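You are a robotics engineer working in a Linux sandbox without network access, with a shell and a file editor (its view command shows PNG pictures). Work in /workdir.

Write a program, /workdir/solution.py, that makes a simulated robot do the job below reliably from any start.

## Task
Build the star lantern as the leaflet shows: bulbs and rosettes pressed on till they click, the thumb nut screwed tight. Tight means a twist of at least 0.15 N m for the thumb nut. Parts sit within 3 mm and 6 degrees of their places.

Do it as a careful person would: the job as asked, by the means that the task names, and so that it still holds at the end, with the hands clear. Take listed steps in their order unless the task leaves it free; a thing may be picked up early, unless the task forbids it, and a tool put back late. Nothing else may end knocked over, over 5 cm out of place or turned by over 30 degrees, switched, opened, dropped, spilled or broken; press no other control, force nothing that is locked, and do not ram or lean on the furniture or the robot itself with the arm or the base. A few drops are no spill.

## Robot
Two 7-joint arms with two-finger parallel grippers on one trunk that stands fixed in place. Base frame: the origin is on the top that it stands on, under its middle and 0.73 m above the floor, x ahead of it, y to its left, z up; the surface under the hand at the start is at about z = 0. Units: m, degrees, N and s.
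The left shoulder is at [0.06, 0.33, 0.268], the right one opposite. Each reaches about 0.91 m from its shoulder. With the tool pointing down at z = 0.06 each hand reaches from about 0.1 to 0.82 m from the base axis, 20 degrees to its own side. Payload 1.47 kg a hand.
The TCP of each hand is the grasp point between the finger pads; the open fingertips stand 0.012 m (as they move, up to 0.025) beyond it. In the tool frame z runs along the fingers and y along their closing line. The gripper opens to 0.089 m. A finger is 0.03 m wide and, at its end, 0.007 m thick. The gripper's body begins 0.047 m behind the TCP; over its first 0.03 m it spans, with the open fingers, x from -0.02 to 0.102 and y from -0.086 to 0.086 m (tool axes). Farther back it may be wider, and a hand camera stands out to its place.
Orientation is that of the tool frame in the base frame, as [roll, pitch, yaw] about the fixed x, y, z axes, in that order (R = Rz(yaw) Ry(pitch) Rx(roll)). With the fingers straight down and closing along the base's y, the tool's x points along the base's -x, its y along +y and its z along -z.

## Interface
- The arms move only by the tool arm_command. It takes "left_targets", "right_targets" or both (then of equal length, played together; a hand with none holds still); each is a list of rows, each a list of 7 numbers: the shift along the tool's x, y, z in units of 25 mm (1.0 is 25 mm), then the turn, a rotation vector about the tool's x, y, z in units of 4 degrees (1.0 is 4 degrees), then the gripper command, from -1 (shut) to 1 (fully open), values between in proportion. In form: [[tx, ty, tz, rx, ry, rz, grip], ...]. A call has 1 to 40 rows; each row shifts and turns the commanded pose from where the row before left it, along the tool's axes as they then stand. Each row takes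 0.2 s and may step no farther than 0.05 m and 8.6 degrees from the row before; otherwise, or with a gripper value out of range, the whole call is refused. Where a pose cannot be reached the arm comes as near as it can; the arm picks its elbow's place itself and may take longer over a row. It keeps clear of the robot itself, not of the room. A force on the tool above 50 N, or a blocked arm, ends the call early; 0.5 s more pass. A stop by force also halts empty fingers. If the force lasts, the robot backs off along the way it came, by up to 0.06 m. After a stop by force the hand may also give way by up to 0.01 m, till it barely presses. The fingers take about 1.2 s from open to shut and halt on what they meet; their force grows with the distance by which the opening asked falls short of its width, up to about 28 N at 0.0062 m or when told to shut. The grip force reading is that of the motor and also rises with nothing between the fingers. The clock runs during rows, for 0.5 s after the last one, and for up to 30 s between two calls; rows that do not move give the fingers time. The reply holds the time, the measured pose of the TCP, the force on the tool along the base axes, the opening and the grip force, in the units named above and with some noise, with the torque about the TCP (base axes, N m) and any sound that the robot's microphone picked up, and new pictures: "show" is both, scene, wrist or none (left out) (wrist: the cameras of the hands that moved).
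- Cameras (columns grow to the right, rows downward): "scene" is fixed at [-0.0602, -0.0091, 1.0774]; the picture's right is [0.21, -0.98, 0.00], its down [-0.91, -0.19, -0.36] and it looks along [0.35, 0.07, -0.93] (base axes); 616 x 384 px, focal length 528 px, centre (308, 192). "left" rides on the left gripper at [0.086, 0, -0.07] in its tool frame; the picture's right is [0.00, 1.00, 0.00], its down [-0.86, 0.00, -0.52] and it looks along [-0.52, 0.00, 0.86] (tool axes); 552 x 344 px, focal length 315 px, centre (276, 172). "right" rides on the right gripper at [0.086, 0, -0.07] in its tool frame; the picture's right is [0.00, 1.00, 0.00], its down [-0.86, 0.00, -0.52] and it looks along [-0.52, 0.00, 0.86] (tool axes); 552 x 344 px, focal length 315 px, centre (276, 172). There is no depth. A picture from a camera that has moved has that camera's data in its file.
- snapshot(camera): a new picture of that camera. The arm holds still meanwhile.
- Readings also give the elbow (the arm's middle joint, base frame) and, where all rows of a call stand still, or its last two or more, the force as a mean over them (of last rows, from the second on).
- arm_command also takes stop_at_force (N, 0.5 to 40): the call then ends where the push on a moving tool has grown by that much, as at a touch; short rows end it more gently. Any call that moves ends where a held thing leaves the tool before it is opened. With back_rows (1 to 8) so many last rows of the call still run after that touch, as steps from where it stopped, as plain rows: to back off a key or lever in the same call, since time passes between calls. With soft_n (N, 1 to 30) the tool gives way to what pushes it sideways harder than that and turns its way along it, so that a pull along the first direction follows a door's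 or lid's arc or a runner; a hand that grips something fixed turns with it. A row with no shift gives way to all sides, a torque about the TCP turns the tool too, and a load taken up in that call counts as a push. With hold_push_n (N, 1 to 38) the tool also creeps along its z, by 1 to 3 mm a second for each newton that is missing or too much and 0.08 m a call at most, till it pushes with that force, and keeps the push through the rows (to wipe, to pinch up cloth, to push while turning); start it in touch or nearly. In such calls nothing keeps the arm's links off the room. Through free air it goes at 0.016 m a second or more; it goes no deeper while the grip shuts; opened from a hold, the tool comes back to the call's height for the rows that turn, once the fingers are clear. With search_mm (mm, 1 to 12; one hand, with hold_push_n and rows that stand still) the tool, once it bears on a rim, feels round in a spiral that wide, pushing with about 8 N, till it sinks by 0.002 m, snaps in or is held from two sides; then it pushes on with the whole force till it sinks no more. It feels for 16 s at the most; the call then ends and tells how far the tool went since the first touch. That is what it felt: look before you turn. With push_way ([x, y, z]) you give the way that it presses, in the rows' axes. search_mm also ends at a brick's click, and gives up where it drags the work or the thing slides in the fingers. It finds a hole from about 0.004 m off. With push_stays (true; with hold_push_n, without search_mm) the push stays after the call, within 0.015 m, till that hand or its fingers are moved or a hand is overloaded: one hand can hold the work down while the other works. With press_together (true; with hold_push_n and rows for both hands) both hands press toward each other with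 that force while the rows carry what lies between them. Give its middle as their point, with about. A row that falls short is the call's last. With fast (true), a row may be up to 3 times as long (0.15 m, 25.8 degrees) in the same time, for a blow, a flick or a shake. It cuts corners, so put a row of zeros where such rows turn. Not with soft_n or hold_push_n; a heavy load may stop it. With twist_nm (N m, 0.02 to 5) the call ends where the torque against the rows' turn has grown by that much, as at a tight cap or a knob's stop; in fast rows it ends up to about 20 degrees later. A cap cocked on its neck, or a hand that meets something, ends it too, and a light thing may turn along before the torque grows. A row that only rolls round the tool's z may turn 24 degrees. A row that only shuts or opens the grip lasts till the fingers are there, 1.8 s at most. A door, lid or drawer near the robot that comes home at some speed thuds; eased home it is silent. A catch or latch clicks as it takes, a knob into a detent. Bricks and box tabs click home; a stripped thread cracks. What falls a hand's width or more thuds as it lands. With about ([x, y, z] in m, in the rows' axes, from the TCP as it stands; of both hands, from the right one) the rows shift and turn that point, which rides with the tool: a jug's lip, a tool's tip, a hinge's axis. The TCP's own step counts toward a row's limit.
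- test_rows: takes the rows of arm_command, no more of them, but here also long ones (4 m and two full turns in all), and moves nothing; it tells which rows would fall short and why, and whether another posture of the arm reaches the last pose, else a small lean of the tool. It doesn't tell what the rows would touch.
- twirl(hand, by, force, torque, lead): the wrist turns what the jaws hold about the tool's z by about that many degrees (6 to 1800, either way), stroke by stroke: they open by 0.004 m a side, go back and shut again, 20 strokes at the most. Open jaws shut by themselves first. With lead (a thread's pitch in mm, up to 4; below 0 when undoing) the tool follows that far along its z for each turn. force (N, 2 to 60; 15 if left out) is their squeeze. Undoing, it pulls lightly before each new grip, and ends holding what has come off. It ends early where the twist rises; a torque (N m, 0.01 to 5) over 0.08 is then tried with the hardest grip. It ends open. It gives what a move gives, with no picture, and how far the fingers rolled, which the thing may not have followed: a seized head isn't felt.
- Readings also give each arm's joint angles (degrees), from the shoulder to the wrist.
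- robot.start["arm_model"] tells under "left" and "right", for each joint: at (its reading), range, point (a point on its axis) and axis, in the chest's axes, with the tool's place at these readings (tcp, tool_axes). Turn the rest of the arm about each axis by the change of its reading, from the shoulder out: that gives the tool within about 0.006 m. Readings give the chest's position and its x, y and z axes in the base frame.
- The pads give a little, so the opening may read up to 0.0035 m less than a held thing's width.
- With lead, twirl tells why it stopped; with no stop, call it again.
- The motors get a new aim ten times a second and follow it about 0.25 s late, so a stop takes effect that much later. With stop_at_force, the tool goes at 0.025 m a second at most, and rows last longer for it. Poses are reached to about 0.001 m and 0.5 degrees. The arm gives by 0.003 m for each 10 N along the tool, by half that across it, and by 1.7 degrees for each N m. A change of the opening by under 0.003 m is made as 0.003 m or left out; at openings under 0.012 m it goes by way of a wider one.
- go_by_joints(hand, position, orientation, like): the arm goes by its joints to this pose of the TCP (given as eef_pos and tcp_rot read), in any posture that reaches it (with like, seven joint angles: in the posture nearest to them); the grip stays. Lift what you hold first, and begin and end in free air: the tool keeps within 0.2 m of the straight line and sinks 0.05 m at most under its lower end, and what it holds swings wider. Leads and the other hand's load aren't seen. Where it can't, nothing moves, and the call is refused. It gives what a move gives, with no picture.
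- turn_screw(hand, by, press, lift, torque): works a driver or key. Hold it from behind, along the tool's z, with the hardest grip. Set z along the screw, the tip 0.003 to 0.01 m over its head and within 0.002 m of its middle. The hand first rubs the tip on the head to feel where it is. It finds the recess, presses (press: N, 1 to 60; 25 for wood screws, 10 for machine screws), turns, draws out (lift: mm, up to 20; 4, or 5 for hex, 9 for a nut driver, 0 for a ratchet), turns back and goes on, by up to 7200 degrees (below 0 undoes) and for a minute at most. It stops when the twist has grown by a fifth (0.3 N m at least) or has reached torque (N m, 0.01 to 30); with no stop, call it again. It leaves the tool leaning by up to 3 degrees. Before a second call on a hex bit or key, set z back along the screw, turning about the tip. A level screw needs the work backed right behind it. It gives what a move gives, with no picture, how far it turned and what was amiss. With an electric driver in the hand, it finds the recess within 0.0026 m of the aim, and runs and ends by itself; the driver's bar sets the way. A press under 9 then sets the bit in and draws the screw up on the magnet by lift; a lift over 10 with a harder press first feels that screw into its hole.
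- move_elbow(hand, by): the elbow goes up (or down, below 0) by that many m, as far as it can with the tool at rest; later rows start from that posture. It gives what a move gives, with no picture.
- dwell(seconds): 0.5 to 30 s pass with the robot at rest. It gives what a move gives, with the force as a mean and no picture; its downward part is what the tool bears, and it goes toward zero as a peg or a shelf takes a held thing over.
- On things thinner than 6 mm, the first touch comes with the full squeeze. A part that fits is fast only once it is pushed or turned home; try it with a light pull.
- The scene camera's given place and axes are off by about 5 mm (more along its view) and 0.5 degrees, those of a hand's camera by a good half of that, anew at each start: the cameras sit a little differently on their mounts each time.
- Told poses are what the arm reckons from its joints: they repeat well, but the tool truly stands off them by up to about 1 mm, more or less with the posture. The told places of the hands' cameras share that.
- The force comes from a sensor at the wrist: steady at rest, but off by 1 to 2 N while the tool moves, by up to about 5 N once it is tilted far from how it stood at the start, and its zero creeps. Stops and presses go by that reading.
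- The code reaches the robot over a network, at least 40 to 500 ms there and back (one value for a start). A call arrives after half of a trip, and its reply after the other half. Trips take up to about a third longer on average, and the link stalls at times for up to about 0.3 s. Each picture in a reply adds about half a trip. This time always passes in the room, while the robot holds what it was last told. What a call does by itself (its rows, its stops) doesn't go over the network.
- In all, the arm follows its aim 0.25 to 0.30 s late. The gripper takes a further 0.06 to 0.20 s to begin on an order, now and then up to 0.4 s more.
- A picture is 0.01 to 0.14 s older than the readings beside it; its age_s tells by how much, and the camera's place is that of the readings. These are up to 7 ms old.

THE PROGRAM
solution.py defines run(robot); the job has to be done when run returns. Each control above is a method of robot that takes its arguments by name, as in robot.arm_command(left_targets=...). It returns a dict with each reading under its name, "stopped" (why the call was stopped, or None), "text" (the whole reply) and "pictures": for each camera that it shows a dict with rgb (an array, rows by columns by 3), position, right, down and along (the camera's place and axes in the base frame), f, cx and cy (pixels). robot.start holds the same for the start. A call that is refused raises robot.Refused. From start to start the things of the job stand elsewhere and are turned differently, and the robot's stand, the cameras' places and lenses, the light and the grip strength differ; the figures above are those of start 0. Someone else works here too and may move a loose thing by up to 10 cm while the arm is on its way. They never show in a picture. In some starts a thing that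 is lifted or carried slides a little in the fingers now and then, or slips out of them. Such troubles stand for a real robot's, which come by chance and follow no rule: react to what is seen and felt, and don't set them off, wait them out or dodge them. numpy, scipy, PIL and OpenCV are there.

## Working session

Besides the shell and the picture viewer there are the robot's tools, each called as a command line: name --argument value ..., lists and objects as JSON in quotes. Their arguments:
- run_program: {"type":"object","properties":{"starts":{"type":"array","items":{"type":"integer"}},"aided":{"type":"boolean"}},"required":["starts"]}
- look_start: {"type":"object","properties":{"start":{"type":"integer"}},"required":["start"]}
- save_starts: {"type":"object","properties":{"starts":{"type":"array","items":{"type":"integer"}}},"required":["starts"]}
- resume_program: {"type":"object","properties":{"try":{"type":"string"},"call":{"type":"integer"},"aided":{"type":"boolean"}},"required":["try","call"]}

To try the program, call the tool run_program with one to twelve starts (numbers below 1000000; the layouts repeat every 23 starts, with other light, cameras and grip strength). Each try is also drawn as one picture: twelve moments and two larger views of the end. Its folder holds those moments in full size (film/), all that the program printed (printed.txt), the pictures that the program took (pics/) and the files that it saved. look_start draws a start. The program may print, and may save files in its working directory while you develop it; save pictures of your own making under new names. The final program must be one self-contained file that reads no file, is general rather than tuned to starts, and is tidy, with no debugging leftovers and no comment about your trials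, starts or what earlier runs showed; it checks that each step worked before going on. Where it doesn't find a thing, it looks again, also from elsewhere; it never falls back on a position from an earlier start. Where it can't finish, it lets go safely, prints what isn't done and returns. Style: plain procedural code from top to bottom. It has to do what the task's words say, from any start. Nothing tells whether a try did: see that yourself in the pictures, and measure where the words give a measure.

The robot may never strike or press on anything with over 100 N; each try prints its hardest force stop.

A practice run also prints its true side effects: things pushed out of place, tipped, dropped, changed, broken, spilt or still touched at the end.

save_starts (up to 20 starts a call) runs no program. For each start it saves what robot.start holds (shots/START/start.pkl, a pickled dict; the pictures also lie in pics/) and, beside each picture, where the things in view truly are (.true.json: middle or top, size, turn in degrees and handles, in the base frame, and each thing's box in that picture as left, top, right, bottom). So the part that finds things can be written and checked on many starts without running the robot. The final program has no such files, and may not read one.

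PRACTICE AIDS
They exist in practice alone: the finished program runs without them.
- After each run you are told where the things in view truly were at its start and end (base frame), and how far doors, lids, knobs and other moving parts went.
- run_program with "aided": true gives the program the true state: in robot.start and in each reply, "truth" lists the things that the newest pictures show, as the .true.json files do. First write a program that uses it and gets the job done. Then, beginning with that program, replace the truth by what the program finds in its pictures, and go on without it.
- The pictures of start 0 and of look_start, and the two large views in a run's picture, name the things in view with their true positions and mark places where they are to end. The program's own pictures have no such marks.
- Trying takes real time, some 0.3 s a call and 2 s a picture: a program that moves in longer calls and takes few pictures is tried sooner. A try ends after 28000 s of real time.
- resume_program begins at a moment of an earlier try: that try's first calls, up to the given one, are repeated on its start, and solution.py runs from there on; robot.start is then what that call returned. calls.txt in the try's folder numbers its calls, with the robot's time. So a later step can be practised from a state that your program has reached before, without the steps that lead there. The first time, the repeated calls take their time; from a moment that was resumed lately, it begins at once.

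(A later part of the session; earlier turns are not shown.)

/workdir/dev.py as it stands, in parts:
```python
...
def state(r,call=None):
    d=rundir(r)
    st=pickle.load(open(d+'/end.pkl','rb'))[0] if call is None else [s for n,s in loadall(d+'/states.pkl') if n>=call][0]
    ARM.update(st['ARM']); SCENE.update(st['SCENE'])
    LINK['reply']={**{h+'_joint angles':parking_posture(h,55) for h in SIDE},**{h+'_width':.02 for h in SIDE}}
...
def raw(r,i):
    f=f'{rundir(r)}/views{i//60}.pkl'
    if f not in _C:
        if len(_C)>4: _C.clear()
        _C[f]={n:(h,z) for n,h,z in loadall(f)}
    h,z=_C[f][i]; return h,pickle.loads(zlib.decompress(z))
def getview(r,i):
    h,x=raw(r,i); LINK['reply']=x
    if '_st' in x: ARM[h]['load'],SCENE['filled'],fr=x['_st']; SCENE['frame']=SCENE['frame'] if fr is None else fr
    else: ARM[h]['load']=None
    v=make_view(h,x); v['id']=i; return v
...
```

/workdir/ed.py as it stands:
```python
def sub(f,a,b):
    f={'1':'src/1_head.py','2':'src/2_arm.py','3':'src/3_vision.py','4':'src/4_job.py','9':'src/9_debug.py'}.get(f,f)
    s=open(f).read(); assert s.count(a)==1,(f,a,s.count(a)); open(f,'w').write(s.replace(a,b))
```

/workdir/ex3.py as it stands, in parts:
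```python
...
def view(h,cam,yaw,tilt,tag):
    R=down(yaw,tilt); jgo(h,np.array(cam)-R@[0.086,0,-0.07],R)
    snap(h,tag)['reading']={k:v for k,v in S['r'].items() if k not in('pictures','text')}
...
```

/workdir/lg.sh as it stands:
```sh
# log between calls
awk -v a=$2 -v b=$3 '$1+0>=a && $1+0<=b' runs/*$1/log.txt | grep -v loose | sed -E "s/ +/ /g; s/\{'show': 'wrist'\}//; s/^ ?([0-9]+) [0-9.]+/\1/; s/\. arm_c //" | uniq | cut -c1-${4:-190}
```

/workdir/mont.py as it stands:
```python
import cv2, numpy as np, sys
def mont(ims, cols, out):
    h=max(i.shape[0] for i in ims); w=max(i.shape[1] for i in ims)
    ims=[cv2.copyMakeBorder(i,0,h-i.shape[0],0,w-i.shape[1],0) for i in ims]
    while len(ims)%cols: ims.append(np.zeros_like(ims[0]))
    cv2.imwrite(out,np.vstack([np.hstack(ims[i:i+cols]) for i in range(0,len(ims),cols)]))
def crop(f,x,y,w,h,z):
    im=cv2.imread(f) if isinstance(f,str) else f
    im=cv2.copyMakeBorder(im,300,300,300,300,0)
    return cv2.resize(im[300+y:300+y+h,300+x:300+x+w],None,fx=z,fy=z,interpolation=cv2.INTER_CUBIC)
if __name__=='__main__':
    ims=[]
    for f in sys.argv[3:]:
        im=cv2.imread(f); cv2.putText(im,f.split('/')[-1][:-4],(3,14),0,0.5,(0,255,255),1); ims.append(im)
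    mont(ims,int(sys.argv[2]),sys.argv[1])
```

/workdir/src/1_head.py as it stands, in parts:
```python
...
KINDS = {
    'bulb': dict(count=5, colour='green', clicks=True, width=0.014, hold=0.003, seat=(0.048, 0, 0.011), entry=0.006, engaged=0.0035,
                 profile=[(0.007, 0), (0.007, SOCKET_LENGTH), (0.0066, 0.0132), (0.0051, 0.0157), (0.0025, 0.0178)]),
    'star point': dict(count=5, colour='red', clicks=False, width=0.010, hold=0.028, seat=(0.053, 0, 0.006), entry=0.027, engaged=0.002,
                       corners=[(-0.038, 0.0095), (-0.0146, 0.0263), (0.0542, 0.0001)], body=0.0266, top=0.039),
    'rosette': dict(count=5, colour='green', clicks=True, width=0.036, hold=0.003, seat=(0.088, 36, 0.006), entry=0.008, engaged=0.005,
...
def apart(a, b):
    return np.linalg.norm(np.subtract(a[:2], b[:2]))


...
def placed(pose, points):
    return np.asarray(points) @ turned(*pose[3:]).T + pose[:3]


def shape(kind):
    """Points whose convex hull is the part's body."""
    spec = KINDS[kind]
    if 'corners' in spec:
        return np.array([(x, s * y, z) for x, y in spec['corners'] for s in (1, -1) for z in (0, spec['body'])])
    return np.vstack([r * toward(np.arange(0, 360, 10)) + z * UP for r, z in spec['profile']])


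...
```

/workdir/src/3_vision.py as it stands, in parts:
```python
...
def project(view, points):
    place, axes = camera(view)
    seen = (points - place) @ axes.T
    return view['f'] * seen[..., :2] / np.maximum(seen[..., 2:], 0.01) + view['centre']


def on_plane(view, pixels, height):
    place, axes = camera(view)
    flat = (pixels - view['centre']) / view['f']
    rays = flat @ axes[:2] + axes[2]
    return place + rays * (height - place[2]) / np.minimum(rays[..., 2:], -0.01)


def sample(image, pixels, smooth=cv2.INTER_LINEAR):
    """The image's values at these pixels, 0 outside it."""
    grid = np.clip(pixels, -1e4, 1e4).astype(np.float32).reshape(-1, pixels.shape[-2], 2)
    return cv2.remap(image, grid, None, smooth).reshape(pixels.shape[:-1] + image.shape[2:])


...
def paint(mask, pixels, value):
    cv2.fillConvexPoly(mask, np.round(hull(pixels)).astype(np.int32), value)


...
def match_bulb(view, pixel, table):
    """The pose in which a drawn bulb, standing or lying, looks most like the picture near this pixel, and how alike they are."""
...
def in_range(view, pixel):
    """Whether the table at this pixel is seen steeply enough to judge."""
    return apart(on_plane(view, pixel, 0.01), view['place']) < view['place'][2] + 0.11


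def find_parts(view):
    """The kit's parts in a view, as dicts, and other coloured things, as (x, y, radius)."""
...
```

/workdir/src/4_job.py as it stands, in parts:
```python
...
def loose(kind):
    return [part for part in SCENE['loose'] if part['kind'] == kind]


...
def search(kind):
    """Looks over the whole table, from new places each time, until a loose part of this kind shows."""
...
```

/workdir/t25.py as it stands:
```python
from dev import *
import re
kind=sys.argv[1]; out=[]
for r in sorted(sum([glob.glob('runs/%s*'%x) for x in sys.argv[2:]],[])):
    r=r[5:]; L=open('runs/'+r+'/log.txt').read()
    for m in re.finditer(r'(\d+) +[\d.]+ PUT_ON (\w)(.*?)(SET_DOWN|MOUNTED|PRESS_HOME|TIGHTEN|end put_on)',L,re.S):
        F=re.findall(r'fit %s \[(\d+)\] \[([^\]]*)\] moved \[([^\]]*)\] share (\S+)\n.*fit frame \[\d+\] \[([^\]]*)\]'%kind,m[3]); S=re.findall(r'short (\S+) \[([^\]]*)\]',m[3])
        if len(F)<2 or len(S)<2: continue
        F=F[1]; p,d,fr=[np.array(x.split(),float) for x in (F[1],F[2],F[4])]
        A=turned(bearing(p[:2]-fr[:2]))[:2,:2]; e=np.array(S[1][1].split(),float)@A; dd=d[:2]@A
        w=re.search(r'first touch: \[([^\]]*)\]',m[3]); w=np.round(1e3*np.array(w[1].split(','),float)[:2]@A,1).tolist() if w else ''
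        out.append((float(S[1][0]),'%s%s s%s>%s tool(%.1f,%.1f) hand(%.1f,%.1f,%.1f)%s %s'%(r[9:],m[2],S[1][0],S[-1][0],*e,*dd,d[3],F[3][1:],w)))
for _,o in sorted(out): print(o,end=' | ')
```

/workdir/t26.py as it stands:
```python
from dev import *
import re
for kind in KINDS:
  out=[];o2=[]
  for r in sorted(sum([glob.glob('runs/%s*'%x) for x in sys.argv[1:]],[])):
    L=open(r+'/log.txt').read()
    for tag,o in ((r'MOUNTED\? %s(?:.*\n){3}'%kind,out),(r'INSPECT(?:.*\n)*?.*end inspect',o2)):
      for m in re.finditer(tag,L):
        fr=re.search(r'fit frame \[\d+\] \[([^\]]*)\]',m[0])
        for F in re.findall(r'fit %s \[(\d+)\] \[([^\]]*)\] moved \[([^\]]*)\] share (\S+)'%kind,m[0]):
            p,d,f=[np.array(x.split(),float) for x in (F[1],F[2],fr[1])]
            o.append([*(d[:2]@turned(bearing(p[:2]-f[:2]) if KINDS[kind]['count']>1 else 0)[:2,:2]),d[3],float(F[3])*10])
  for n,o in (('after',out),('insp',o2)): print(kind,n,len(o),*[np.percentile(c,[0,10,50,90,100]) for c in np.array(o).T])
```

```bash
cd /workdir && grep -n -E "PUT_ON|PRESS_HOME|TIGHTEN" runs/022_start8/log.txt | head -40 | cut -c1-60 | tr '\n' ';'; echo; bash lg.sh 022_start8 100 140 150
```

```text
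876:  88  131.6 PUT_ON left;905: 103  150.1 PRESS_HOME left bulb 4;993: 157  237.0 PUT_ON left;1068: 198  302.1 PUT_ON right;1101: 217  339.2 PRESS_HOME right bulb 1;1164: 256  392.5 PUT_ON right;1245: 302  472.3 PUT_ON right;1274: 317  490.2 PRESS_HOME right bulb 2;1322: 343  521.6 PUT_ON left;1368: 366  571.4 PUT_ON left;1413: 388  620.8 PUT_ON left;1458: 410  657.9 PUT_ON right;1504: 433  697.9 PUT_ON left;1552: 458  755.5 PUT_ON left;1608: 482  792.1 PUT_ON left;1683: 522  860.1 PUT_ON right;1758: 562  920.1 PUT_ON right;1805: 586  953.1 PUT_ON right;1880: 626 1014.3 PUT_ON right;1967: 669 1080.6 PUT_ON left;2023: 693 1114.9 PUT_ON left;2040: 700 1123.7 PICK TIGHTEN [0. 0. 0. 0. 0. 0.];2041: 700 1123.7 TIGHTEN left;
100 l [364.5 41.7 40.6] F [-0.1, 0.3, 0.4] w 13.7 
101 l [364.4 41.5 40.5] F [0.0, 0.1, 0.0] w 20.9 
102 l [364.6 42. 139.7] F [0.2, 0.4, 0.0] w 20.9 
103 l [364.7 42. 139.6] F [0.2, 0.1, -0.1] w 20.9  
103 view 25 left
103 MOUNTED? bulb 4
103 fit frame [25] [346.7 85.1 -0.5 4.1 0. 0. ] moved [-0.1 0.2 -0.1 -0. 0. 0. ] share 1.00
103 fit bulb [25] [364.9 39.9 10.5 292.2 0. 0. ] moved [ 0.1 -0.8 0. 0.1 0. 0. ] share 0.22
103 PRESS_HOME left bulb 4
103 ranked 40 -> 38 [('l', 0.0, 0, None)]
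104 l [364.7 42.1 139.6] F [0.1, 0.4, -0.2] w 20.9 
106 l [364.7 42.1 139.6] F [0.3, 0.2, -0.2] w 20.9  
106 view 26 left
106 fit frame [26] [346.7 85.2 -0.5 4.1 0. 0. ] moved [-0. 0.1 -0. 0. 0. 0. ] share 1.00
107 l [364.8 41.3 66.3] F [0.1, 0.2, 0.1] w 20.9 
108 l [364.7 41.4 66.2] F [0.0, 0.2, 0.1] w 0.0 
109 l [368.1 37.9 62.7] F [0.1, 0.2, 0.1] w 0.0 
110 l [365.3 39.9 53.5] F [0.3, -0.1, 10.1] w 0.0 
111 l [365.5 39.9 53.3] F [-0.6, 0.7, 19.9] w 0.0 
112 l [365.2 40.3 52.4] F [-0.3, 0.2, 23.9] w 0.0 heard: snap
113 l [368. 38.2 62.6] F [-0.1, 0.5, 0.1] w 0.0 
114 l [367.7 37.9 139.2] F [0.1, 0.5, 0.1] w 0.0 
114 end press_home True
114 end put_on None
114 PICK bulb [444.4 485.4 7. 204. 90. 0. ]
114 ranked 336 -> 75 [('l', 2.73, 180, 0)]
115 l [367.8 37.6 139.6] F [0.3, 0.5, 0.1] w 24.7 
116 . go_by l [435.7 482.1 139.7] F [0.2, 0.3, 0.1] w 24.7 [-16 -5 -6 138 -1 47 3] 
118 l [435.8 481.8 139.7] F [0.1, 0.1, -0.2] w 24.7  
118 view 27 left
118 fit bulb [27] [445. 485.3 7. 194.9 90. 0. ] moved [-0.6 -2.2 -0. -9.1 0. 0. ] share 0.89
118 ranked 1 -> 1 [('l', 0.02, 180, 0)]
119 l [436.5 483.3 55. ] F [0.5, 0.4, 0.4] w 24.7 
120 l [436.1 483.2 55. ] F [-0.2, 0.1, 0.0] w 24.7  
120 view 28 left
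120 fit bulb [27, 28] [445. 485.4 6.8 195. 90. 0. ] moved [ 0. 0.1 -0.2 0.1 0. 0. ] share 0.91
121 l [435.8 482.6 27. ] F [0.3, 0.6, 0.1] w 24.7 {'stop_at_force': 4} 
122 l [435.9 482.6 27.2] F [0.4, 0.4, 0.5] w 13.9 
123 l [435.8 482.6 54.2] F [0.0, 0.4, -0.4] w 13.9 
124 l [435.8 483.4 140.1] F [0.3, 0.4, 0.2] w 13.7 
124 picked left [ 9.4 -0. 20.4]
124 SET_DOWN left
124 ranked 384 -> 174 [('l', 0.06, 0, 0)]
124 ranked 192 -> 113 [('l', 0.29, None, None)]
125 . go_by l [415.1 251.4 140.4] F [-0.3, 0.4, 0.0] w 13.7 [ 13 -13 0 146 0 46 72] 
127 l [415.1 251.9 38.6] F [-0.3, 0.5, 0.0] w 13.7 
128 l [415.3 252.2 26.8] F [-0.1, 0.3, 0.5] w 13.7 {'stop_at_force': 2} stopped in row 16 (left hand): touch
129 l [415.3 252.2 26.7] F [-0.2, 0.4, 0.2] w 20.9 
130 l [415.2 252.3 139.6] F [0.2, 0.1, -0.2] w 20.9 
130 end set_down None
130 PICK bulb [420. 260. 7. 240. 90. 0.]
130 ranked 336 -> 165 [('l', 0.29, 0, 0)]
131 l [415.3 252.2 139.1] F [0.2, 0.2, 0.0] w 24.7 
132 . go_by l [407.5 238.1 140.1] F [0.4, -0.2, 0.2] w 24.7 [ 17 -15 -1 148 -6 46 -99] 
134 l [407.5 238.1 140. ] F [0.3, 0.0, 0.2] w 24.7  
134 view 29 left
134 fit bulb [29] [418. 260. 7. 239.7 90. 0. ] moved [-0.2 -0.4 -0. -0.3 0. 0. ] share 0.90
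134 ranked 1 -> 1 [('l', 0.0, 0, 0)]
135 l [408. 243.5 54.3] F [0.0, 0.1, 0.3] w 24.7 
136 l [407.8 243.5 54.4] F [-0.1, 0.2, 0.2] w 24.7  
136 view 30 left
136 fit bulb [29, 30] [417.9 260.1 6.9 240. 90. 0. ] moved [-0.1 0.1 -0.1 0.3 0. 0. ] share 0.88
137 l [408.2 243.3 26.6] F [0.0, 0.2, 0.0] w 24.7 {'stop_at_force': 4} 
138 l [408.2 243.3 26.6] F [-0.2, 0.2, 0.3] w 13.7 
139 l [407.9 243.3 53.9] F [0.2, 0.3, -0.3] w 13.7 
140 l [405.4 237.8 140.5] F [0.2, 0.1, -0.1] w 13.7 
140 picked left [-18. -0. 21.]
140 SET_DOWN left
140 ranked 320 -> 305 [('l', 0.03, 0, None)]
140 ranked 384 -> 181 [('l', 0.02, 240, 0)]
140 ranked 384 -> 109 [('l', 1.5, None, None)]
```

```bash
cd /workdir && bash lg.sh 022_start8 88 100 150; echo; bash lg.sh 022_start16 110 118 170; echo; bash lg.sh 022_start12 103 112 170; echo; bash lg.sh 022_start13 279 283 170; echo;  bash lg.sh 022_start13 623 630 170
```

```text
88 l [ 445.5 -217.2 140.1] F [-0.3, 0.5, 0.0] w 13.7 
88 picked left [-0.4 -0. 27.8]
88 PUT_ON left
88 ranked 200 -> 190 [('l', 0.12, 90, None)]
89 . go_by l [365.2 41.3 140.5] F [0.0, 0.1, 0.0] w 13.7 [ 44 -2 0 135 0 47 137] 
91 l [365.2 41. 140.3] F [0.0, 0.3, 0.1] w 13.7  
91 view 23 left
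91 fit bulb [23] [365. 40.8 112.5 -5.4 0.2 -0.1] moved [-0.2 0.3 0. -0.1 0. 0. ] share 0.55
91 fit frame [23] [346.8 84.8 -0.7 4.2 0. 0. ] moved [ 0. -0.1 -0.1 0. 0. 0. ] share 1.00
92 l [365.4 41. 51. ] F [0.5, 0.4, 0.1] w 13.7 
93 l [365.1 41.1 51.2] F [0.1, 0.3, 0.2] w 13.7  
93 view 24 left
93 fit bulb [24] [361.6 37.1 23.4 -5.2 0.2 -0.1] moved [-3.5 -3.5 0. 0.1 0. 0. ] share 0.17
93 fit frame [24] [346.9 85. -0.5 4.1 0. 0. ] moved [ 0. 0.2 0.3 -0. 0. 0. ] share 1.00
94 l [364.9 40.9 47.3] F [0.1, 0.5, 0.1] w 13.7 
94 short 9.0 [-0. -0.1]
95 l [364.7 41. 40.3] F [0.0, 0.3, 0.8] w 13.7 {'stop_at_force': 3} stopped in row 9 (left hand): touch
95 short 2.0 [-0.2 0. ]
96 l [364.8 40.9 40.2] F [-0.2, 0.0, 7.2] w 13.7 
97 l [364.9 40.9 40.1] F [-0.9, 1.9, 15.2] w 13.7 
98 l [364.8 41. 40. ] F [0.1, 0.3, 17.3] w 13.7 
99 l [364.8 41.1 40.2] F [0.4, -0.4, 5.3] w 13.7 
100 l [364.5 41.7 40.6] F [-0.1, 0.3, 0.4] w 13.7 

110 l [396.3 -19.2 52.1] F [0.0, 0.2, -0.1] w 13.6  
110 view 26 left
110 fit bulb [26] [396.2 -19.5 24. 8.6 0.1 0. ] moved [-0.1 0.1 0. -0.1 0. 0. ] share 0.59
110 fit frame [26] [377.6 24.6 -0.3 5.3 0. 0. ] moved [ 0. 0.3 -0.2 0. 0. 0. ] share 1.00
111 l [396.7 -19.4 48.1] F [-0.1, 0.1, -0.4] w 13.6 
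111 short 9.3 [ 0.1 -0.3]
112 l [396.7 -19.4 40.6] F [-0.1, 0.2, 0.6] w 13.6 {'stop_at_force': 3} stopped in row 11 (left hand): touch
112 short 1.8 [ 0.1 -0.3]
113 l [398.7 -17.8 41.4] F [-0.3, 0.2, -0.1] w 13.6 stops so far: 1, the hardest at 50 N | stopped in row 1 (left hand): the force on the tool passed its limit at 50 N (t
114 l [398. -17.6 37.6] F [1.3, -0.5, 0.2] w 13.6 stops so far: 1, the hardest at 50 N
115 l [397.3 -17.1 35.9] F [1.6, -0.7, 4.0] w 13.6 stops so far: 1, the hardest at 50 N
116 l [397.2 -17. 35.9] F [-0.1, -0.4, 12.1] w 13.6 stops so far: 1, the hardest at 50 N
117 l [397.2 -17. 35.8] F [-0.8, 0.6, 17.5] w 13.6 stops so far: 1, the hardest at 50 N
118 l [397.2 -17.1 35.9] F [1.1, -0.3, 3.8] w 13.6 stops so far: 1, the hardest at 50 N

103 r [363.2 26. 51.6] F [-0.1, 0.1, -0.1] w 14.0  
103 view 26 right
103 fit bulb [26] [363.2 25.4 23.9 -6.9 -0. -0.1] moved [ 0. -0.3 0. 0.1 0. 0. ] share 0.41
103 fit frame [26] [350.8 72.8 -1. 356.4 0. 0. ] moved [-0.3 0.1 -0.5 -0.1 0. 0. ] share 0.99
104 r [362.6 26.1 47.1] F [0.1, 0.0, 0.1] w 14.0 
104 short 9.4 [-0.2 -0.5]
105 r [363.5 27.1 41.6] F [1.1, 0.8, 3.0] w 13.7 {'stop_at_force': 3} stopped in row 9 (right hand): touch
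105 short 3.9 [0.8 0.6]
106 r [366.5 25.3 36.1] F [-0.1, -0.3, 1.0] w 13.7 {'hold_push_n': 9, 'search_mm': 3} the right tool went since the first touch: [0.0029, -0.0019, -0.0056] | stopped in r
106 short -1.6 [ 3.5 -1.4]
107 r [366.5 25.4 36. ] F [-0.4, 0.6, 6.4] w 13.7 
108 r [366.5 25.3 36. ] F [-1.3, -0.8, 14.1] w 13.7 
109 r [366.4 25.3 36. ] F [-1.7, -1.3, 19.3] w 13.7 
110 r [366.5 25.4 36. ] F [-0.1, -0.4, 5.4] w 13.7 
111 r [366.1 25.2 36.2] F [0.5, 0.1, 0.4] w 13.7 
112 r [366.1 25.2 36.2] F [-0.2, 0.1, 0.3] w 20.5 

279 l [308.9 -38.1 66.5] F [-0.3, -0.7, -0.1] w 0.0 
280 l [311.6 -41.9 62.9] F [-0.6, -0.6, -0.3] w 0.0 
281 l [310.5 -40.1 53.4] F [-0.7, -1.4, 1.0] w 0.0 heard: snap | stops so far: 1, the hardest at 62 N | stopped in row 3 (left hand): the force on the tool passed its lim
282 l [312.3 -41.6 63.3] F [-0.6, -0.9, -0.3] w 0.0 stops so far: 1, the hardest at 62 N
283 l [312.2 -41.3 140.2] F [-0.2, -0.5, -0.3] w 0.0 stops so far: 1, the hardest at 62 N
283 end press_home True
283 end put_on None
283 PICK bulb [ 311.8 -247.8 0. 0. 0. 0. ]
283 ranked 80 -> 76 [('l', 0.04, 0, None)]
283 ranked 336 -> 182 [('l', 0.08, 225, 0)]

623 r [350.8 -1.4 90.9] F [0.1, -0.1, 0.2] w 54.0  stops so far: 1, the hardest at 62 N
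623 view 122 right
623 fit centre disc [122] [350.6 -1.2 65.9 95.5 -0.2 -0.1] moved [-0.2 0.1 0. 0.5 0. 0. ] share 0.82
623 fit frame [122] [350.9 -1.3 0.4 4.4 0. 0. ] moved [ 0. -0.3 0.1 -0.1 0. 0. ] share 0.94
624 r [350.7 -1.6 86.8] F [-0.1, -0.1, 0.0] w 54.0 stops so far: 1, the hardest at 62 N
624 short 27.9 [-0.3 -0.2]
625 r [351.3 -1.5 59.2] F [-0.1, -0.1, 0.7] w 54.0 {'stop_at_force': 3} stops so far: 2, the hardest at 62 N | stopped in row 30 (right hand): the force on the tool passe
625 short 0.3 [ 0.3 -0.1]
626 r [351.4 -1.4 59.4] F [-0.3, 0.0, 0.7] w 60.8 stops so far: 2, the hardest at 62 N
627 r [350.7 -2.1 140.7] F [-0.2, 0.4, 0.5] w 60.8 stops so far: 2, the hardest at 62 N
628 r [350.9 -2.1 140.3] F [-0.1, 0.6, 0.6] w 60.8  stops so far: 2, the hardest at 62 N
628 view 123 right
628 MOUNTED? centre disc 0
628 fit frame [123] [351. -0.9 0.2 4.6 0. 0. ] moved [ 0.1 0.4 -0.2 0.2 0. 0. ] share 0.97
628 fit centre disc [123] [351. -0.9 33.7 4.3 0. 0. ] moved [ 0. 0. 0. -0.3 0. 0. ] share 0.86
628 end put_on None
628 INSPECT
628 ranked 144 -> 134 [('r', 0.14, None, None)]
629 r [350.9 -2.1 140.4] F [-0.2, 0.4, 0.7] w 14.0 stops so far: 2, the hardest at 62 N
630 . go_by r [335.9 -56.9 181.9] F [0.1, 0.2, 0.2] w 14.0 [ 40 -24 0 154 23 33 -52] stops so far: 2, the hardest at 62 N
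```

```bash
cd /workdir && python3 t25.py bulb 022 021 017 2>&1 | cut -c1-5000; echo; python3 t26.py 022
```

```text
11l s0.6>0.6 tool(0.1,-0.5) hand(0.3,0.0,-0.0).61  | 14l s0.7>0.7 tool(-0.4,-0.2) hand(2.2,2.4,0.1).27  | 9l s0.7>0.7 tool(-0.5,-0.5) hand(-0.7,-0.4,0.0).22  | 14l s0.8>0.8 tool(-0.4,0.0) hand(-0.2,0.7,-0.0).66  | 14l s0.8>0.8 tool(0.0,-0.5) hand(0.7,-0.9,-0.0).08  | 14l s0.8>0.8 tool(0.3,0.3) hand(-0.1,-0.1,0.0).42  | 6l s0.8>0.8 tool(-0.3,0.0) hand(-0.5,-0.3,0.0).59  | 10r s0.9>0.9 tool(0.0,-0.1) hand(-0.1,0.1,-0.0).39  | 12l s0.9>0.9 tool(-0.2,0.0) hand(3.2,2.4,0.1).16  | 6r s0.9>0.9 tool(0.5,0.3) hand(0.1,0.0,0.1).27  | 0r s1.0>1.0 tool(-0.4,0.2) hand(-0.2,0.2,0.0).44  | 11l s1.0>1.0 tool(0.1,-0.3) hand(0.2,0.2,0.0).53  | 1l s1.0>1.0 tool(0.2,-0.1) hand(0.1,-0.0,-0.0).42  | 8r s1.0>1.0 tool(-0.1,-0.6) hand(-0.2,0.6,-0.0).67  | 0r s1.1>1.1 tool(-0.4,-0.0) hand(-0.0,0.1,-0.1).63  | 10r s1.1>1.1 tool(0.2,0.1) hand(-0.1,3.8,0.1).15  | 11l s1.1>1.1 tool(-0.1,-0.2) hand(-0.7,-1.0,-0.1).44  | 11l s1.1>1.1 tool(-0.2,-0.3) hand(0.0,0.1,0.0).49  | 1l s1.1>1.1 tool(-0.3,-0.3) hand(0.4,-0.3,-0.0).30  | 6l s1.1>1.1 tool(0.0,0.2) hand(-0.5,-0.2,0.0).50  | 13l s1.2>1.2 tool(-0.5,0.0) hand(2.7,1.5,-0.2).16  | 13r s1.2>1.2 tool(0.2,-0.0) hand(0.1,-0.0,-0.1).42  | 1l s1.2>1.2 tool(0.1,0.3) hand(-1.8,5.9,0.1).16  | 2r s1.2>1.2 tool(-0.1,0.1) hand(-0.2,0.1,0.0).60  | 11l s1.3>1.3 tool(0.2,-0.4) hand(0.6,-4.1,0.0).12  | 17l s1.3>1.3 tool(-0.1,-0.2) hand(-0.4,-0.0,-0.0).67  | 3r s1.3>1.3 tool(-0.7,0.6) hand(1.3,-0.7,0.0).22  | 3r s1.3>1.3 tool(0.2,-0.2) hand(-0.3,-0.1,0.0).42  | 6r s1.3>1.3 tool(0.5,0.1) hand(-0.4,-0.3,0.0).23  | 9l s1.3>1.3 tool(-0.3,-0.3) hand(2.1,4.2,0.0).09  | 6r s1.4>1.4 tool(-0.4,0.2) hand(0.1,-0.3,-0.0).70  | 7r s1.4>1.4 tool(-0.5,0.2) hand(0.3,0.2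,-0.0).57  | 10l s1.6>1.6 tool(-0.5,-0.1) hand(0.7,4.2,0.0).12  | 16r s1.6>1.6 tool(0.2,-0.3) hand(0.5,-0.1,0.0).51  | 17r s1.6>1.6 tool(0.1,0.3) hand(-0.0,-0.5,-0.0).49  | 12l s1.7>1.7 tool(0.2,0.2) hand(-0.0,-0.1,-0.0).66  | 13r s1.7>1.7 tool(-0.4,-0.3) hand(0.4,0.0,0.0).52  | 2r s1.7>1.7 tool(0.1,0.4) hand(-0.5,0.0,-0.0).43  | 12r s1.8>1.8 tool(0.2,-0.4) hand(-0.4,0.4,-0.1).58  | 13l s1.8>1.8 tool(0.3,0.1) hand(0.3,-0.3,-0.0).54  | 16l s1.8>1.8 tool(0.3,-0.0) hand(-0.1,-0.1,-0.1).59  | 7l s1.8>1.8 tool(0.6,0.2) hand(-0.1,0.1,0.0).44  | 8l s1.8>1.8 tool(-0.1,-0.0) hand(1.8,-2.8,0.0).18  | 10l s1.9>1.9 tool(0.5,-0.3) hand(0.1,-0.2,0.0).53  | 13l s1.9>1.9 tool(0.0,0.7) hand(1.3,4.5,-0.2).19  | 16r s1.9>1.9 tool(-0.3,-0.1) hand(0.8,2.4,-0.0).19  | 2l s2.0>2.0 tool(0.5,-0.6) hand(-0.5,0.0,-0.1).45  | 8l s2.0>2.0 tool(-0.1,-0.2) hand(2.3,-4.4,0.1).17  | 9r s2.3>2.3 tool(-0.2,0.2) hand(0.5,-0.5,0.8).47  | 12r s3.9>-1.6 tool(-0.4,0.9) hand(0.3,-0.1,0.1).41 [2.6, 2.3] | 0l s4.1>1.2 tool(0.6,0.3) hand(-0.4,-0.1,-0.0).64 [1.7, 1.4] | 3l s4.3>0.4 tool(-0.3,0.1) hand(-0.2,0.6,0.0).62 [1.8, -0.2] | 8r s4.4>0.6 tool(0.3,0.2) hand(-0.1,-0.1,-0.1).27 [2.0, 0.2] | 8r s4.5>0.7 tool(-0.0,0.5) hand(0.4,0.0,0.0).67 [0.3, 1.7] | 12l s4.7>-2.6 tool(-0.3,-0.3) hand(-0.9,-0.5,-0.0).54 [-3.1, -0.4] | 12l s4.7>0.4 tool(0.4,0.2) hand(-1.9,3.8,-0.0).13 [1.8, -1.3] | 14l s4.8>0.5 tool(-0.2,0.0) hand(0.3,0.1,-0.1).48 [-9.7, -1.3] | 12l s4.9>0.9 tool(0.3,0.3) hand(0.0,-0.7,-0.1).55 [-1.7, -0.5] | 1l s5.0>1.2 tool(0.1,0.4) hand(0.3,0.1,0.0).53 [2.8, -2.8] | 10l s5.2>1.2 tool(0.0,0.4) hand(0.3,-0.1,-0.0).52 [2.3, -1.1] | 2r s5.2>1.4 tool(0.1,0.2) hand(0.1,0.5,-0.0).22 [2.3, 7.4] | 7l s5.2>1.6 tool(0.0,0.2) hand(0.1,0.2,0.0).53 [-1.2, -0.9] | 2r s5.3>0.2 tool(-0.5,-0.8) hand(0.1,-0.1,0.0).62 [-4.6, 1.9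] | 3r s5.3>1.1 tool(0.2,0.6) hand(1.0,-1.5,-0.0).33 [-0.5, -0.3] | 7r s5.4>1.6 tool(-0.0,-0.5) hand(-0.3,0.1,0.1).51 [-0.0, 1.9] | 3r s5.5>1.1 tool(0.0,-0.4) hand(1.0,3.3,0.0).22 [-1.9, 2.1] | 12r s5.7>1.7 tool(0.5,-0.4) hand(1.1,-2.2,-0.0).17 [-3.0, 1.2] | 17r s5.8>1.4 tool(0.4,0.4) hand(0.2,-2.2,-0.1).30 [-3.0, -2.8] | 7l s5.8>2.9 tool(0.1,-0.3) hand(0.4,-0.1,0.1).60 [-2.8, 2.1] | 15l s6.1>-2.6 tool(0.1,-0.2) hand(-1.6,0.9,-0.0).30 [1.7, 0.6] | 12r s9.5>5.6 tool(-0.3,-0.0) hand(-0.3,0.4,0.0).43 [-0.7, -3.6] | 

bulb after 48 [-4.4 -1.  -0.3  0.8  1.4] [-2.3 -0.3 -0.   0.5  3.4] [-0.2 -0.   0.   0.1  0.1] [1.3 2.4 4.2 5.4 6.4]
bulb insp 35 [-3.1 -2.7 -2.   0.   0. ] [-2.  -1.5  0.   1.8  2.3] [-0.1  0.   0.   0.   0.1] [0.  0.2 1.8 2.9 3. ]
star point after 33 [-2.3 -2.2 -0.6 -0.2  0.4] [-0.4 -0.2  0.   0.2  0.5] [-0.4 -0.3  0.   0.4  0.9] [2.2 4.4 6.2 8.3 9. ]
star point insp 25 [-2.1 -1.7 -0.5  0.3  0.6] [-0.3 -0.2  0.   0.3  0.6] [-0.7 -0.3  0.   0.4  1.6] [0.7 1.6 5.1 6.5 7.2]
rosette after 25 [-0.1  0.   0.2  0.4  0.6] [-0.3 -0.2  0.   0.2  0.4] [-0.9 -0.7 -0.1  0.9  1.2] [6.6 6.7 7.4 8.8 8.9]
rosette insp 60 [-0.2 -0.   0.2  1.   1.7] [-0.6 -0.2  0.   0.3  0.6] [-2.1 -0.8  0.   0.9  1.6] [6.  6.8 7.7 8.2 8.8]
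centre disc after 5 [-0.8 -0.5  0.2  0.4  0.5] [-0.3 -0.3 -0.2  0.2  0.3] [-0.3 -0.3  0.   0.4  0.6] [8.6 8.6 8.8 9.5 9.7]
centre disc insp 10 [-0.5  0.   0.3  0.5  0.6] [-0.6 -0.2  0.2  0.3  0.3] [-0.3 -0.3  0.1  0.3  0.5] [6.7 6.8 8.4 9.1 9.6]
thumb nut after 5 [-2.5 -2.5 -0.5  1.6  1.9] [-0.7 -0.3  0.4  1.9  2.2] [0.  0.  0.  0.1 0.1] [1.1 1.2 1.7 1.8 1.9]
thumb nut insp 5 [0.  0.  0.  0.1 0.2] [-0.1 -0.1  0.   0.   0. ] [0. 0. 0. 0. 0.] [0. 0. 0. 0. 0.]
```

```bash
cd /workdir && cat > t28.py <<'E'
from dev import *
import re
for kind in ('bulb','rosette'):
  print(kind); H=[]
  for r in sorted(sum([glob.glob('runs/%s*'%x) for x in sys.argv[1:]],[])):
    r=r[5:]; L=open('runs/'+r+'/log.txt').read()
    for m in re.finditer(r'(\d+) +[\d.]+ PUT_ON (\w)(.*?)(SET_DOWN|MOUNTED|PRESS_HOME|TIGHTEN|end put_on)',L,re.S):
        F=re.findall(r'fit %s \[(\d+)\] \[([^\]]*)\] moved \[([^\]]*)\] share (\S+)\n'%kind,m[3]); S=re.findall(r'([\d.]+) +short (\S+) \[([^\]]*)\]',m[3])
        if len(F)<2 or len(S)<2: continue
        h,x=raw(r,int(F[1][0])); R=Rot.from_euler('xyz',x[h+'_tcp_rot'],degrees=True).as_matrix()[:2,:2]
        e=np.array(S[1][2].split(),float)@R
        w=re.search(r'first touch: \[([^\]]*)\]',m[3]); f=re.search(r'F \[([^\]]*)\].*stop_at_force',m[3])
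        H.append((bool(w),*e,*(np.array(F[0][2].split(),float)[:2]@R),float(F[0][3])))
        if w:
            w=1e3*np.array(w[1].split(','),float)[:2]
            print(r[9:],m[2],'s',S[1][1],S[-1][1],'t %.1f'%(float(S[-1][0])-float(S[1][0])),'base',w,'tool',w@R,'err',e,'F',np.array(f[1].split(','),float)[:2]@R,f[1].split(',')[2])
  H=np.array(H); np.set_printoptions(precision=2)
  for k in (0,1): a=H[H[:,0]==k]; print(k,len(a),a[:,1:3].mean(0),a[:,1:3].std(0),np.median(a[a[:,5]>.4,3:5],0),a[a[:,5]>.4,3:5].std(0))
  np.set_printoptions(precision=1)
E
python3 t28.py 022 021 017
```

```text
bulb
0 l s 4.1 1.2 t 18.6 base [1.6 1.6] tool [-1.5  1.7] err [-0.6  0.4] F [0.1 0.2]  -0.2
12 l s 4.9 0.9 t 18.9 base [-0.9  1.5] tool [-1.7 -0.3] err [ 0.4 -0.2] F [-0.2  0.1]  0.2
12 r s 5.7 1.7 t 21.3 base [-2.3 -2.2] tool [2.3 2.2] err [-0.3 -0.6] F [0.  0.2]  0.0
12 l s 4.7 -2.6 t 5.4 base [-3.1 -0.2] tool [-2.6  1.7] err [-0.1  0.4] F [-0.4 -0.1]  -0.2
12 l s 4.7 0.4 t 18.7 base [-2.1  0.6] tool [-1.1 -1.9] err [-0.4  0. ] F [-0.5 -0.7]  0.3
2 r s 5.2 1.4 t 12.2 base [-6.5  4.2] tool [-1.5 -7.6] err [ 0.  -0.3] F [ 0.6 -0.1]  -0.3
2 r s 5.3 0.2 t 7.8 base [4.8 1.2] tool [-4.9  0.2] err [-0.1  0.9] F [0.1 0.2]  0.1
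3 l s 4.3 0.4 t 18.4 base [-1.8 -0.4] tool [ 1.8 -0.1] err [-0.3 -0.1] F [-0.3  0.6]  0.2
3 r s 5.3 1.1 t 19.2 base [-0.6 -0.1] tool [0.6 0. ] err [-0.5  0.4] F [ 0.7 -0.3]  0.6
3 r s 5.5 1.1 t 19.4 base [-2.8 -0.5] tool [2.8 0.5] err [-0.3 -0.3] F [1.1 0.3]  0.2
1 l s 5.0 1.2 t 18.5 base [ 1.6 -3.6] tool [1.3 3.7] err [ 0.2 -0.3] F [ 0.1 -0.4]  0.0
10 l s 5.2 1.2 t 18.7 base [-2.5 -0.1] tool [1.5 2. ] err [ 0.2 -0.4] F [0.4 0.1]  -0.5
12 r s 3.9 -1.6 t 7.1 base [ 2.9 -1.9] tool [ 1.7 -3. ] err [-0.6 -0.8] F [-0.9 -1. ]  3.0
12 r s 9.5 5.6 t 19.0 base [-3.4  1.3] tool [-1.8  3.2] err [-0.3 -0. ] F [-0.3 -0.1]  0.1
14 l s 4.8 0.5 t 8.6 base [7.7 6.1] tool [-9.7  1.3] err [-0.2 -0. ] F [-0.3 -0.2]  -0.4
15 l s 6.1 -2.6 t 18.6 base [1.8 0.4] tool [-1.8 -0.2] err [-0.  -0.2] F [0.1 0.1]  0.7
17 r s 5.8 1.4 t 19.3 base [-3.1 -2.7] tool [ 3.5 -2.1] err [-0.5  0.3] F [ 0.4 -0.2]  0.6
7 l s 5.8 2.9 t 22.3 base [-1.3  3.2] tool [-3.4 -0.7] err [0.2 0.2] F [ 0.  -0.2]  0.6
7 r s 5.4 1.6 t 19.2 base [-1.3  1.4] tool [0.9 1.7] err [-0.2 -0.5] F [-0.1  0.7]  -0.1
7 l s 5.2 1.6 t 19.3 base [1.1 1. ] tool [-1.2  0.9] err [ 0.  -0.2] F [-0.2 -0. ]  0.0
8 r s 4.4 0.6 t 19.2 base [0.4 2. ] tool [ 2.  -0.3] err [ 0.3 -0.2] F [-0.2  0.2]  0.7
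8 r s 4.5 0.7 t 18.2 base [0.3 1.7] tool [0.3 1.7] err [0.2 0.5] F [-0.5 -0.2]  -0.2
0 49 [-0.07  0.05] [0.3 0.3] [0.06 0.  ] [0.32 0.22]
1 22 [-0.14 -0.03] [0.29 0.39] [ 0.01 -0.06] [0.26 0.22]
rosette
12 l s 6.6 -0.4 t 3.4 base [-1.   1.3] tool [ 0.4 -1.6] err [-0.3 -0.1] F [-0.3 -0.5]  0.4
12 l s 7.6 -0.6 t 5.0 base [-1.9  1.6] tool [-1.5  2. ] err [0.4 0.2] F [0.2 0.5]  -0.5
12 l s 6.9 -0.2 t 3.4 base [-1.   0.8] tool [-1.2  0.4] err [0. 0.] F [-0.6  0.3]  0.1
2 r s 6.7 -0.1 t 3.1 base [-0.3 -0.3] tool [-0.3  0.3] err [-0.  -0.2] F [-0.  -0.7]  0.1
2 r s 7.2 -0.1 t 2.8 base [-1.  -1.1] tool [-1.4  0.3] err [ 0.1 -0.1] F [ 0.3 -0.6]  -0.3
3 r s 7.8 0.3 t 2.4 base [-0.3  0.1] tool [-0.3  0.2] err [-0.6 -0.7] F [-0.6  0.2]  -0.2
3 r s 7.4 0.2 t 2.1 base [-0.2  0. ] tool [-0.2 -0.1] err [ 0.2 -0.1] F [-0.2 -1.7]  -0.3
3 l s 6.3 -0.6 t 3.0 base [-0.5  0.8] tool [-0.3  0.9] err [0.2 0.1] F [-1.  1.]  -0.2
10 r s 6.6 -0.2 t 2.3 base [ 0.2 -0.1] tool [-0.2  0.1] err [-0.6  0.5] F [-0.2 -0.8]  -0.3
10 l s 7.5 0.5 t 3.0 base [-1.2  1.2] tool [-0.5  1.6] err [ 0.2 -0.3] F [ 0.7 -0.1]  -0.8
11 r s 6.1 -0.7 t 2.8 base [-1.1 -2. ] tool [ 0.9 -2.1] err [0.  0.2] F [-0.9  0.9]  0.0
11 l s 6.5 -0.2 t 2.0 base [ 0.  -0.2] tool [-0.2 -0. ] err [-0.1 -0.3] F [-1. -0.]  -0.8
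11 r s 6.7 0.0 t 2.8 base [-1.1 -1. ] tool [-0.2  1.5] err [ 0.2 -0.5] F [-0.3 -0.8]  -0.1
13 r s 6.4 -0.5 t 3.1 base [-0.2 -1.3] tool [-0.3  1.3] err [-0.1 -0.4] F [-0.2  0.4]  0.6
13 r s 6.4 -0.2 t 3.2 base [-1.  -0.5] tool [-0.7 -0.9] err [0.2 0.4] F [-0.3 -0. ]  0.7
14 r s 6.7 -0.6 t 2.7 base [-2.  -0.9] tool [-0.9  2. ] err [0.3 0.1] F [-0.6  0.3]  -0.9
14 r s 6.8 -0.2 t 2.8 base [-0.6 -1.5] tool [-0.4  1.6] err [-0.1  0.3] F [-0.3  0. ]  -0.8
8 r s 6.8 -0.2 t 2.7 base [-0.6 -1.4] tool [-0.6  1.4] err [ 0.5 -0. ] F [-0.8  0.5]  -0.9
8 r s 7.0 -0.1 t 2.7 base [-0.9 -1.2] tool [-1.4  0.5] err [ 0.6 -0.1] F [-0.8  0.5]  -0.5
0 21 [-0.03  0.03] [0.26 0.34] [-0.18 -0.03] [0.29 0.2 ]
1 19 [ 0.06 -0.06] [0.32 0.29] [ 0.   -0.16] [0.36 0.22]
```

```bash
cd /workdir && python3 -c "import cv2; print(cv2.__version__)"; ls shots/1 shots/1/pics 2>/dev/null | head; cat > t29.py <<'E'
# collect bulb candidates (patch + templates) with labels
from dev import *
import re
out=[]
def cands(view,table):
    size = view['f'] * KINDS['bulb']['width'] / view['place'][2]
    pale = cv2.morphologyEx(np.log(view['grey']), cv2.MORPH_TOPHAT, np.ones((int(2 * size), int(2 * size)))) > 0.25
    for mask, least in ((view['green'], 0.08), (pale, 0.15)):
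        _, _, stats, middles = cv2.connectedComponentsWithStats(np.uint8(mask * table))
        for (_, _, width, height, area), pixel in zip(stats[1:], middles[1:]):
            if area > least * size ** 2 and max(width, height) < 2.2 * size and in_range(view, pixel): yield pixel
import dev
def grab(view,table):
    for pixel in cands(view,table):
        pose,sc=match_bulb(view,pixel,table)
        if sc<0.3: continue
        spot, body = on_plane(view, pixel, 0.008), shape('bulb')
        cell = 0.0008 * view['f'] / ((spot - view['place']) @ view['axes'][2])
        grid = pixel + cell * np.stack(np.mgrid[-32:33, -32:33][::-1], -1)
        out.append(dict(r=r,id=view['id'],pose=pose,sc=sc,pixel=pixel,rgb=sample(view['rgb'],grid).astype('f2'),known=min([apart(pose,p) for p in known]+[1]),far=view['place'][2]))
    return []
dev.find_bulbs=grab
for r in sorted(glob.glob('runs/022*')):
    r=r[5:]; L=open('runs/'+r+'/log.txt').read()
    state(r,0); known=[p['pose'] for p in loose('bulb')]; print(r,len(known),end='; ')
    for i in range(1,9): v=getview(r,i); state(r,0); find_parts(v)
    seen=[]
    for m in list(re.finditer(r'(\d+) +[\d.]+ PICK \w+ ?\w* \[([^\]]*)\](.*?)picked (\w+)',L,re.S))[:26]:
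        p=np.array(m[2].split(),float)/[1e3,1e3,1e3,1,1,1]; vs=re.findall(r'view (\d+)',m[3])
        if not vs or any(apart(p,s)<.01 for s in seen): continue
        seen.append(p); state(r,int(m[1])); known=[p['pose'] for p in loose('bulb')]; find_parts(getview(r,int(vs[0])))
pickle.dump(out,open('v/bulbs.pkl','wb'))
for far in (0,1):
  for k in (1,0): s=[o['sc'] for o in out if (o['known']<.012)==k and (o['far']>.4)==far]; print('\nfar',far,'known',k,len(s),100*np.percentile(s,[0,2,5,10,50,90,95,98,100]))
E
time python3 t29.py
```

```text
4.12.0
shots/1:
pics
start.pkl

shots/1/pics:
000_left.json
000_left.png
000_left.true.json
000_right.json
000_right.png
022_start1 5; 022_start10 5; 022_start11 5; 022_start12 5; 022_start13 5; 022_start14 5; 022_start15 5; 022_start16 5; 022_start17 5; 022_start6 5; 022_start7 5; 022_start8 5; 
far 0 known 1 321 [31.8 52.9 68.9 71.7 82.1 89.2 90.3 91.  92.8]

far 0 known 0 224 [30.1 30.8 32.5 34.8 42.2 57.1 63.7 83.1 90.1]

far 1 known 1 422 [48.2 70.9 80.4 83.3 89.2 92.5 93.4 93.9 95. ]

far 1 known 0 451 [30.2 31.4 32.9 35.6 43.6 54.7 63.8 71.3 78. ]
real	0m47.775s
user	0m47.328s
sys	0m0.731s
```

```bash
cd /workdir && cat > t30.py <<'E'
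from dev import *
out=pickle.load(open('v/bulbs.pkl','rb'))
def ims(l):
    r=[];seen=set()
    for o in l:
        k=(o['r'],o['id'],round(o['pose'][0]*50),round(o['pose'][1]*50))
        if k in seen: continue
        seen.add(k)
        im=cv2.resize(np.clip(o['rgb'].astype('f4')[...,::-1]*1.2,0,255).astype('u1'),(98,98)); cv2.putText(im,'%s:%d %d'%(o['r'][9:],o['id'],100*o['sc']),(1,10),0,.38,(0,255,255),1); r.append(im)
    return r
a=ims(sorted([o for o in out if o['known']<.012],key=lambda o:o['sc']))[:28]
b=ims(sorted([o for o in out if o['known']>=.012],key=lambda o:-o['sc']))[:42]
mont(a+b,14,'v/a.png')
E
python3 t30.py
```

```text
(no output)
```

View /workdir/v/a.png

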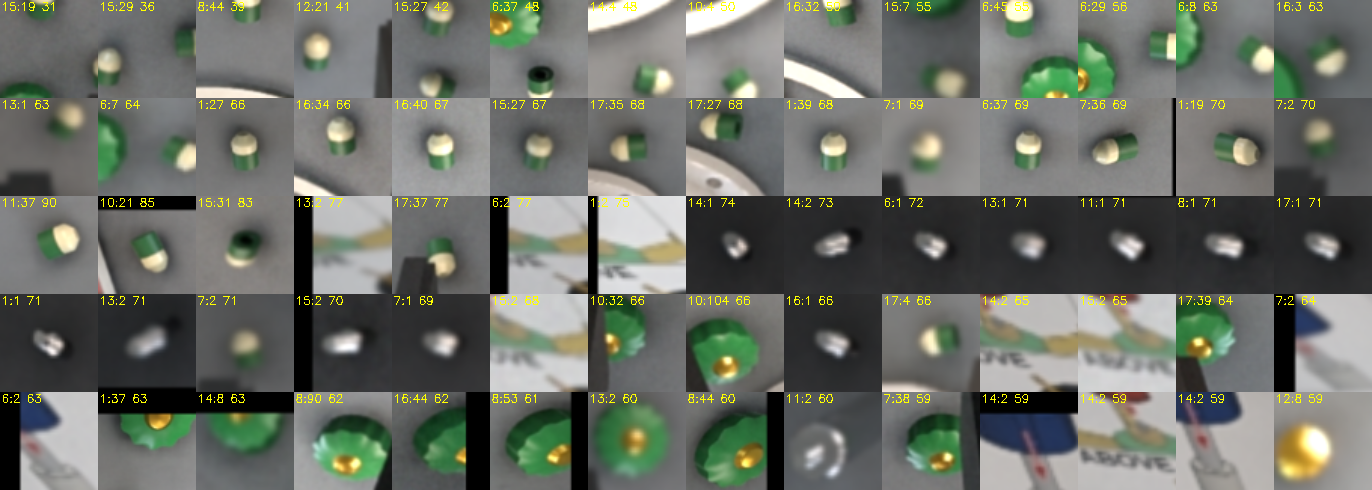

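```bash
cd /workdir && python3 - <<'E'
from ed import sub
sub('3',"""        drawn = np.zeros((45, 45, 2), np.float32)
        for half, shade in halves if glass_nearer else halves[::-1]:
            paint(drawn, (project(view, placed(pose, half)) - pixel) / cell + 22, shade)
        _, score, _, corner = cv2.minMaxLoc(cv2.matchTemplate(patch, cv2.GaussianBlur(drawn, (0, 0), 1 + 0.6 / cell), cv2.TM_CCOEFF_NORMED))
""","""        drawn = np.zeros((45, 45, 2), np.float32)
        for half, shade in halves if glass_nearer else halves[::-1]:
            paint(drawn, (project(view, placed(pose, half)) - pixel) / cell + 22, shade)
        close_by = cv2.dilate(np.uint8(drawn.any(2)), np.ones((9, 9)))
        likeness = cv2.matchTemplate(patch, cv2.GaussianBlur(drawn, (0, 0), 1 + 0.6 / cell), cv2.TM_CCOEFF_NORMED, mask=close_by)
        _, score, _, corner = cv2.minMaxLoc(np.where(np.abs(likeness) <= 1, likeness, 0))
""")
E
time python3 t29.py; python3 t30.py
```

```text
022_start1 5; 022_start10 5; 022_start11 5; 022_start12 5; 022_start13 5; 022_start14 5; 022_start15 5; 022_start16 5; 022_start17 5; 022_start6 5; 022_start7 5; 022_start8 5; 
far 0 known 1 320 [44.8 63.3 73.7 77.7 89.2 91.7 92.4 93.  94.2]

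far 0 known 0 254 [35.9 40.5 45.5 48.4 58.7 67.1 70.4 80.8 92.1]

far 1 known 1 421 [51.5 77.6 85.1 86.1 91.6 94.4 94.7 95.1 96.2]

far 1 known 0 461 [41.  46.8 50.8 53.5 62.5 71.6 74.6 80.  84.3]
real	2m38.109s
user	2m31.208s
sys	0m16.106s
```

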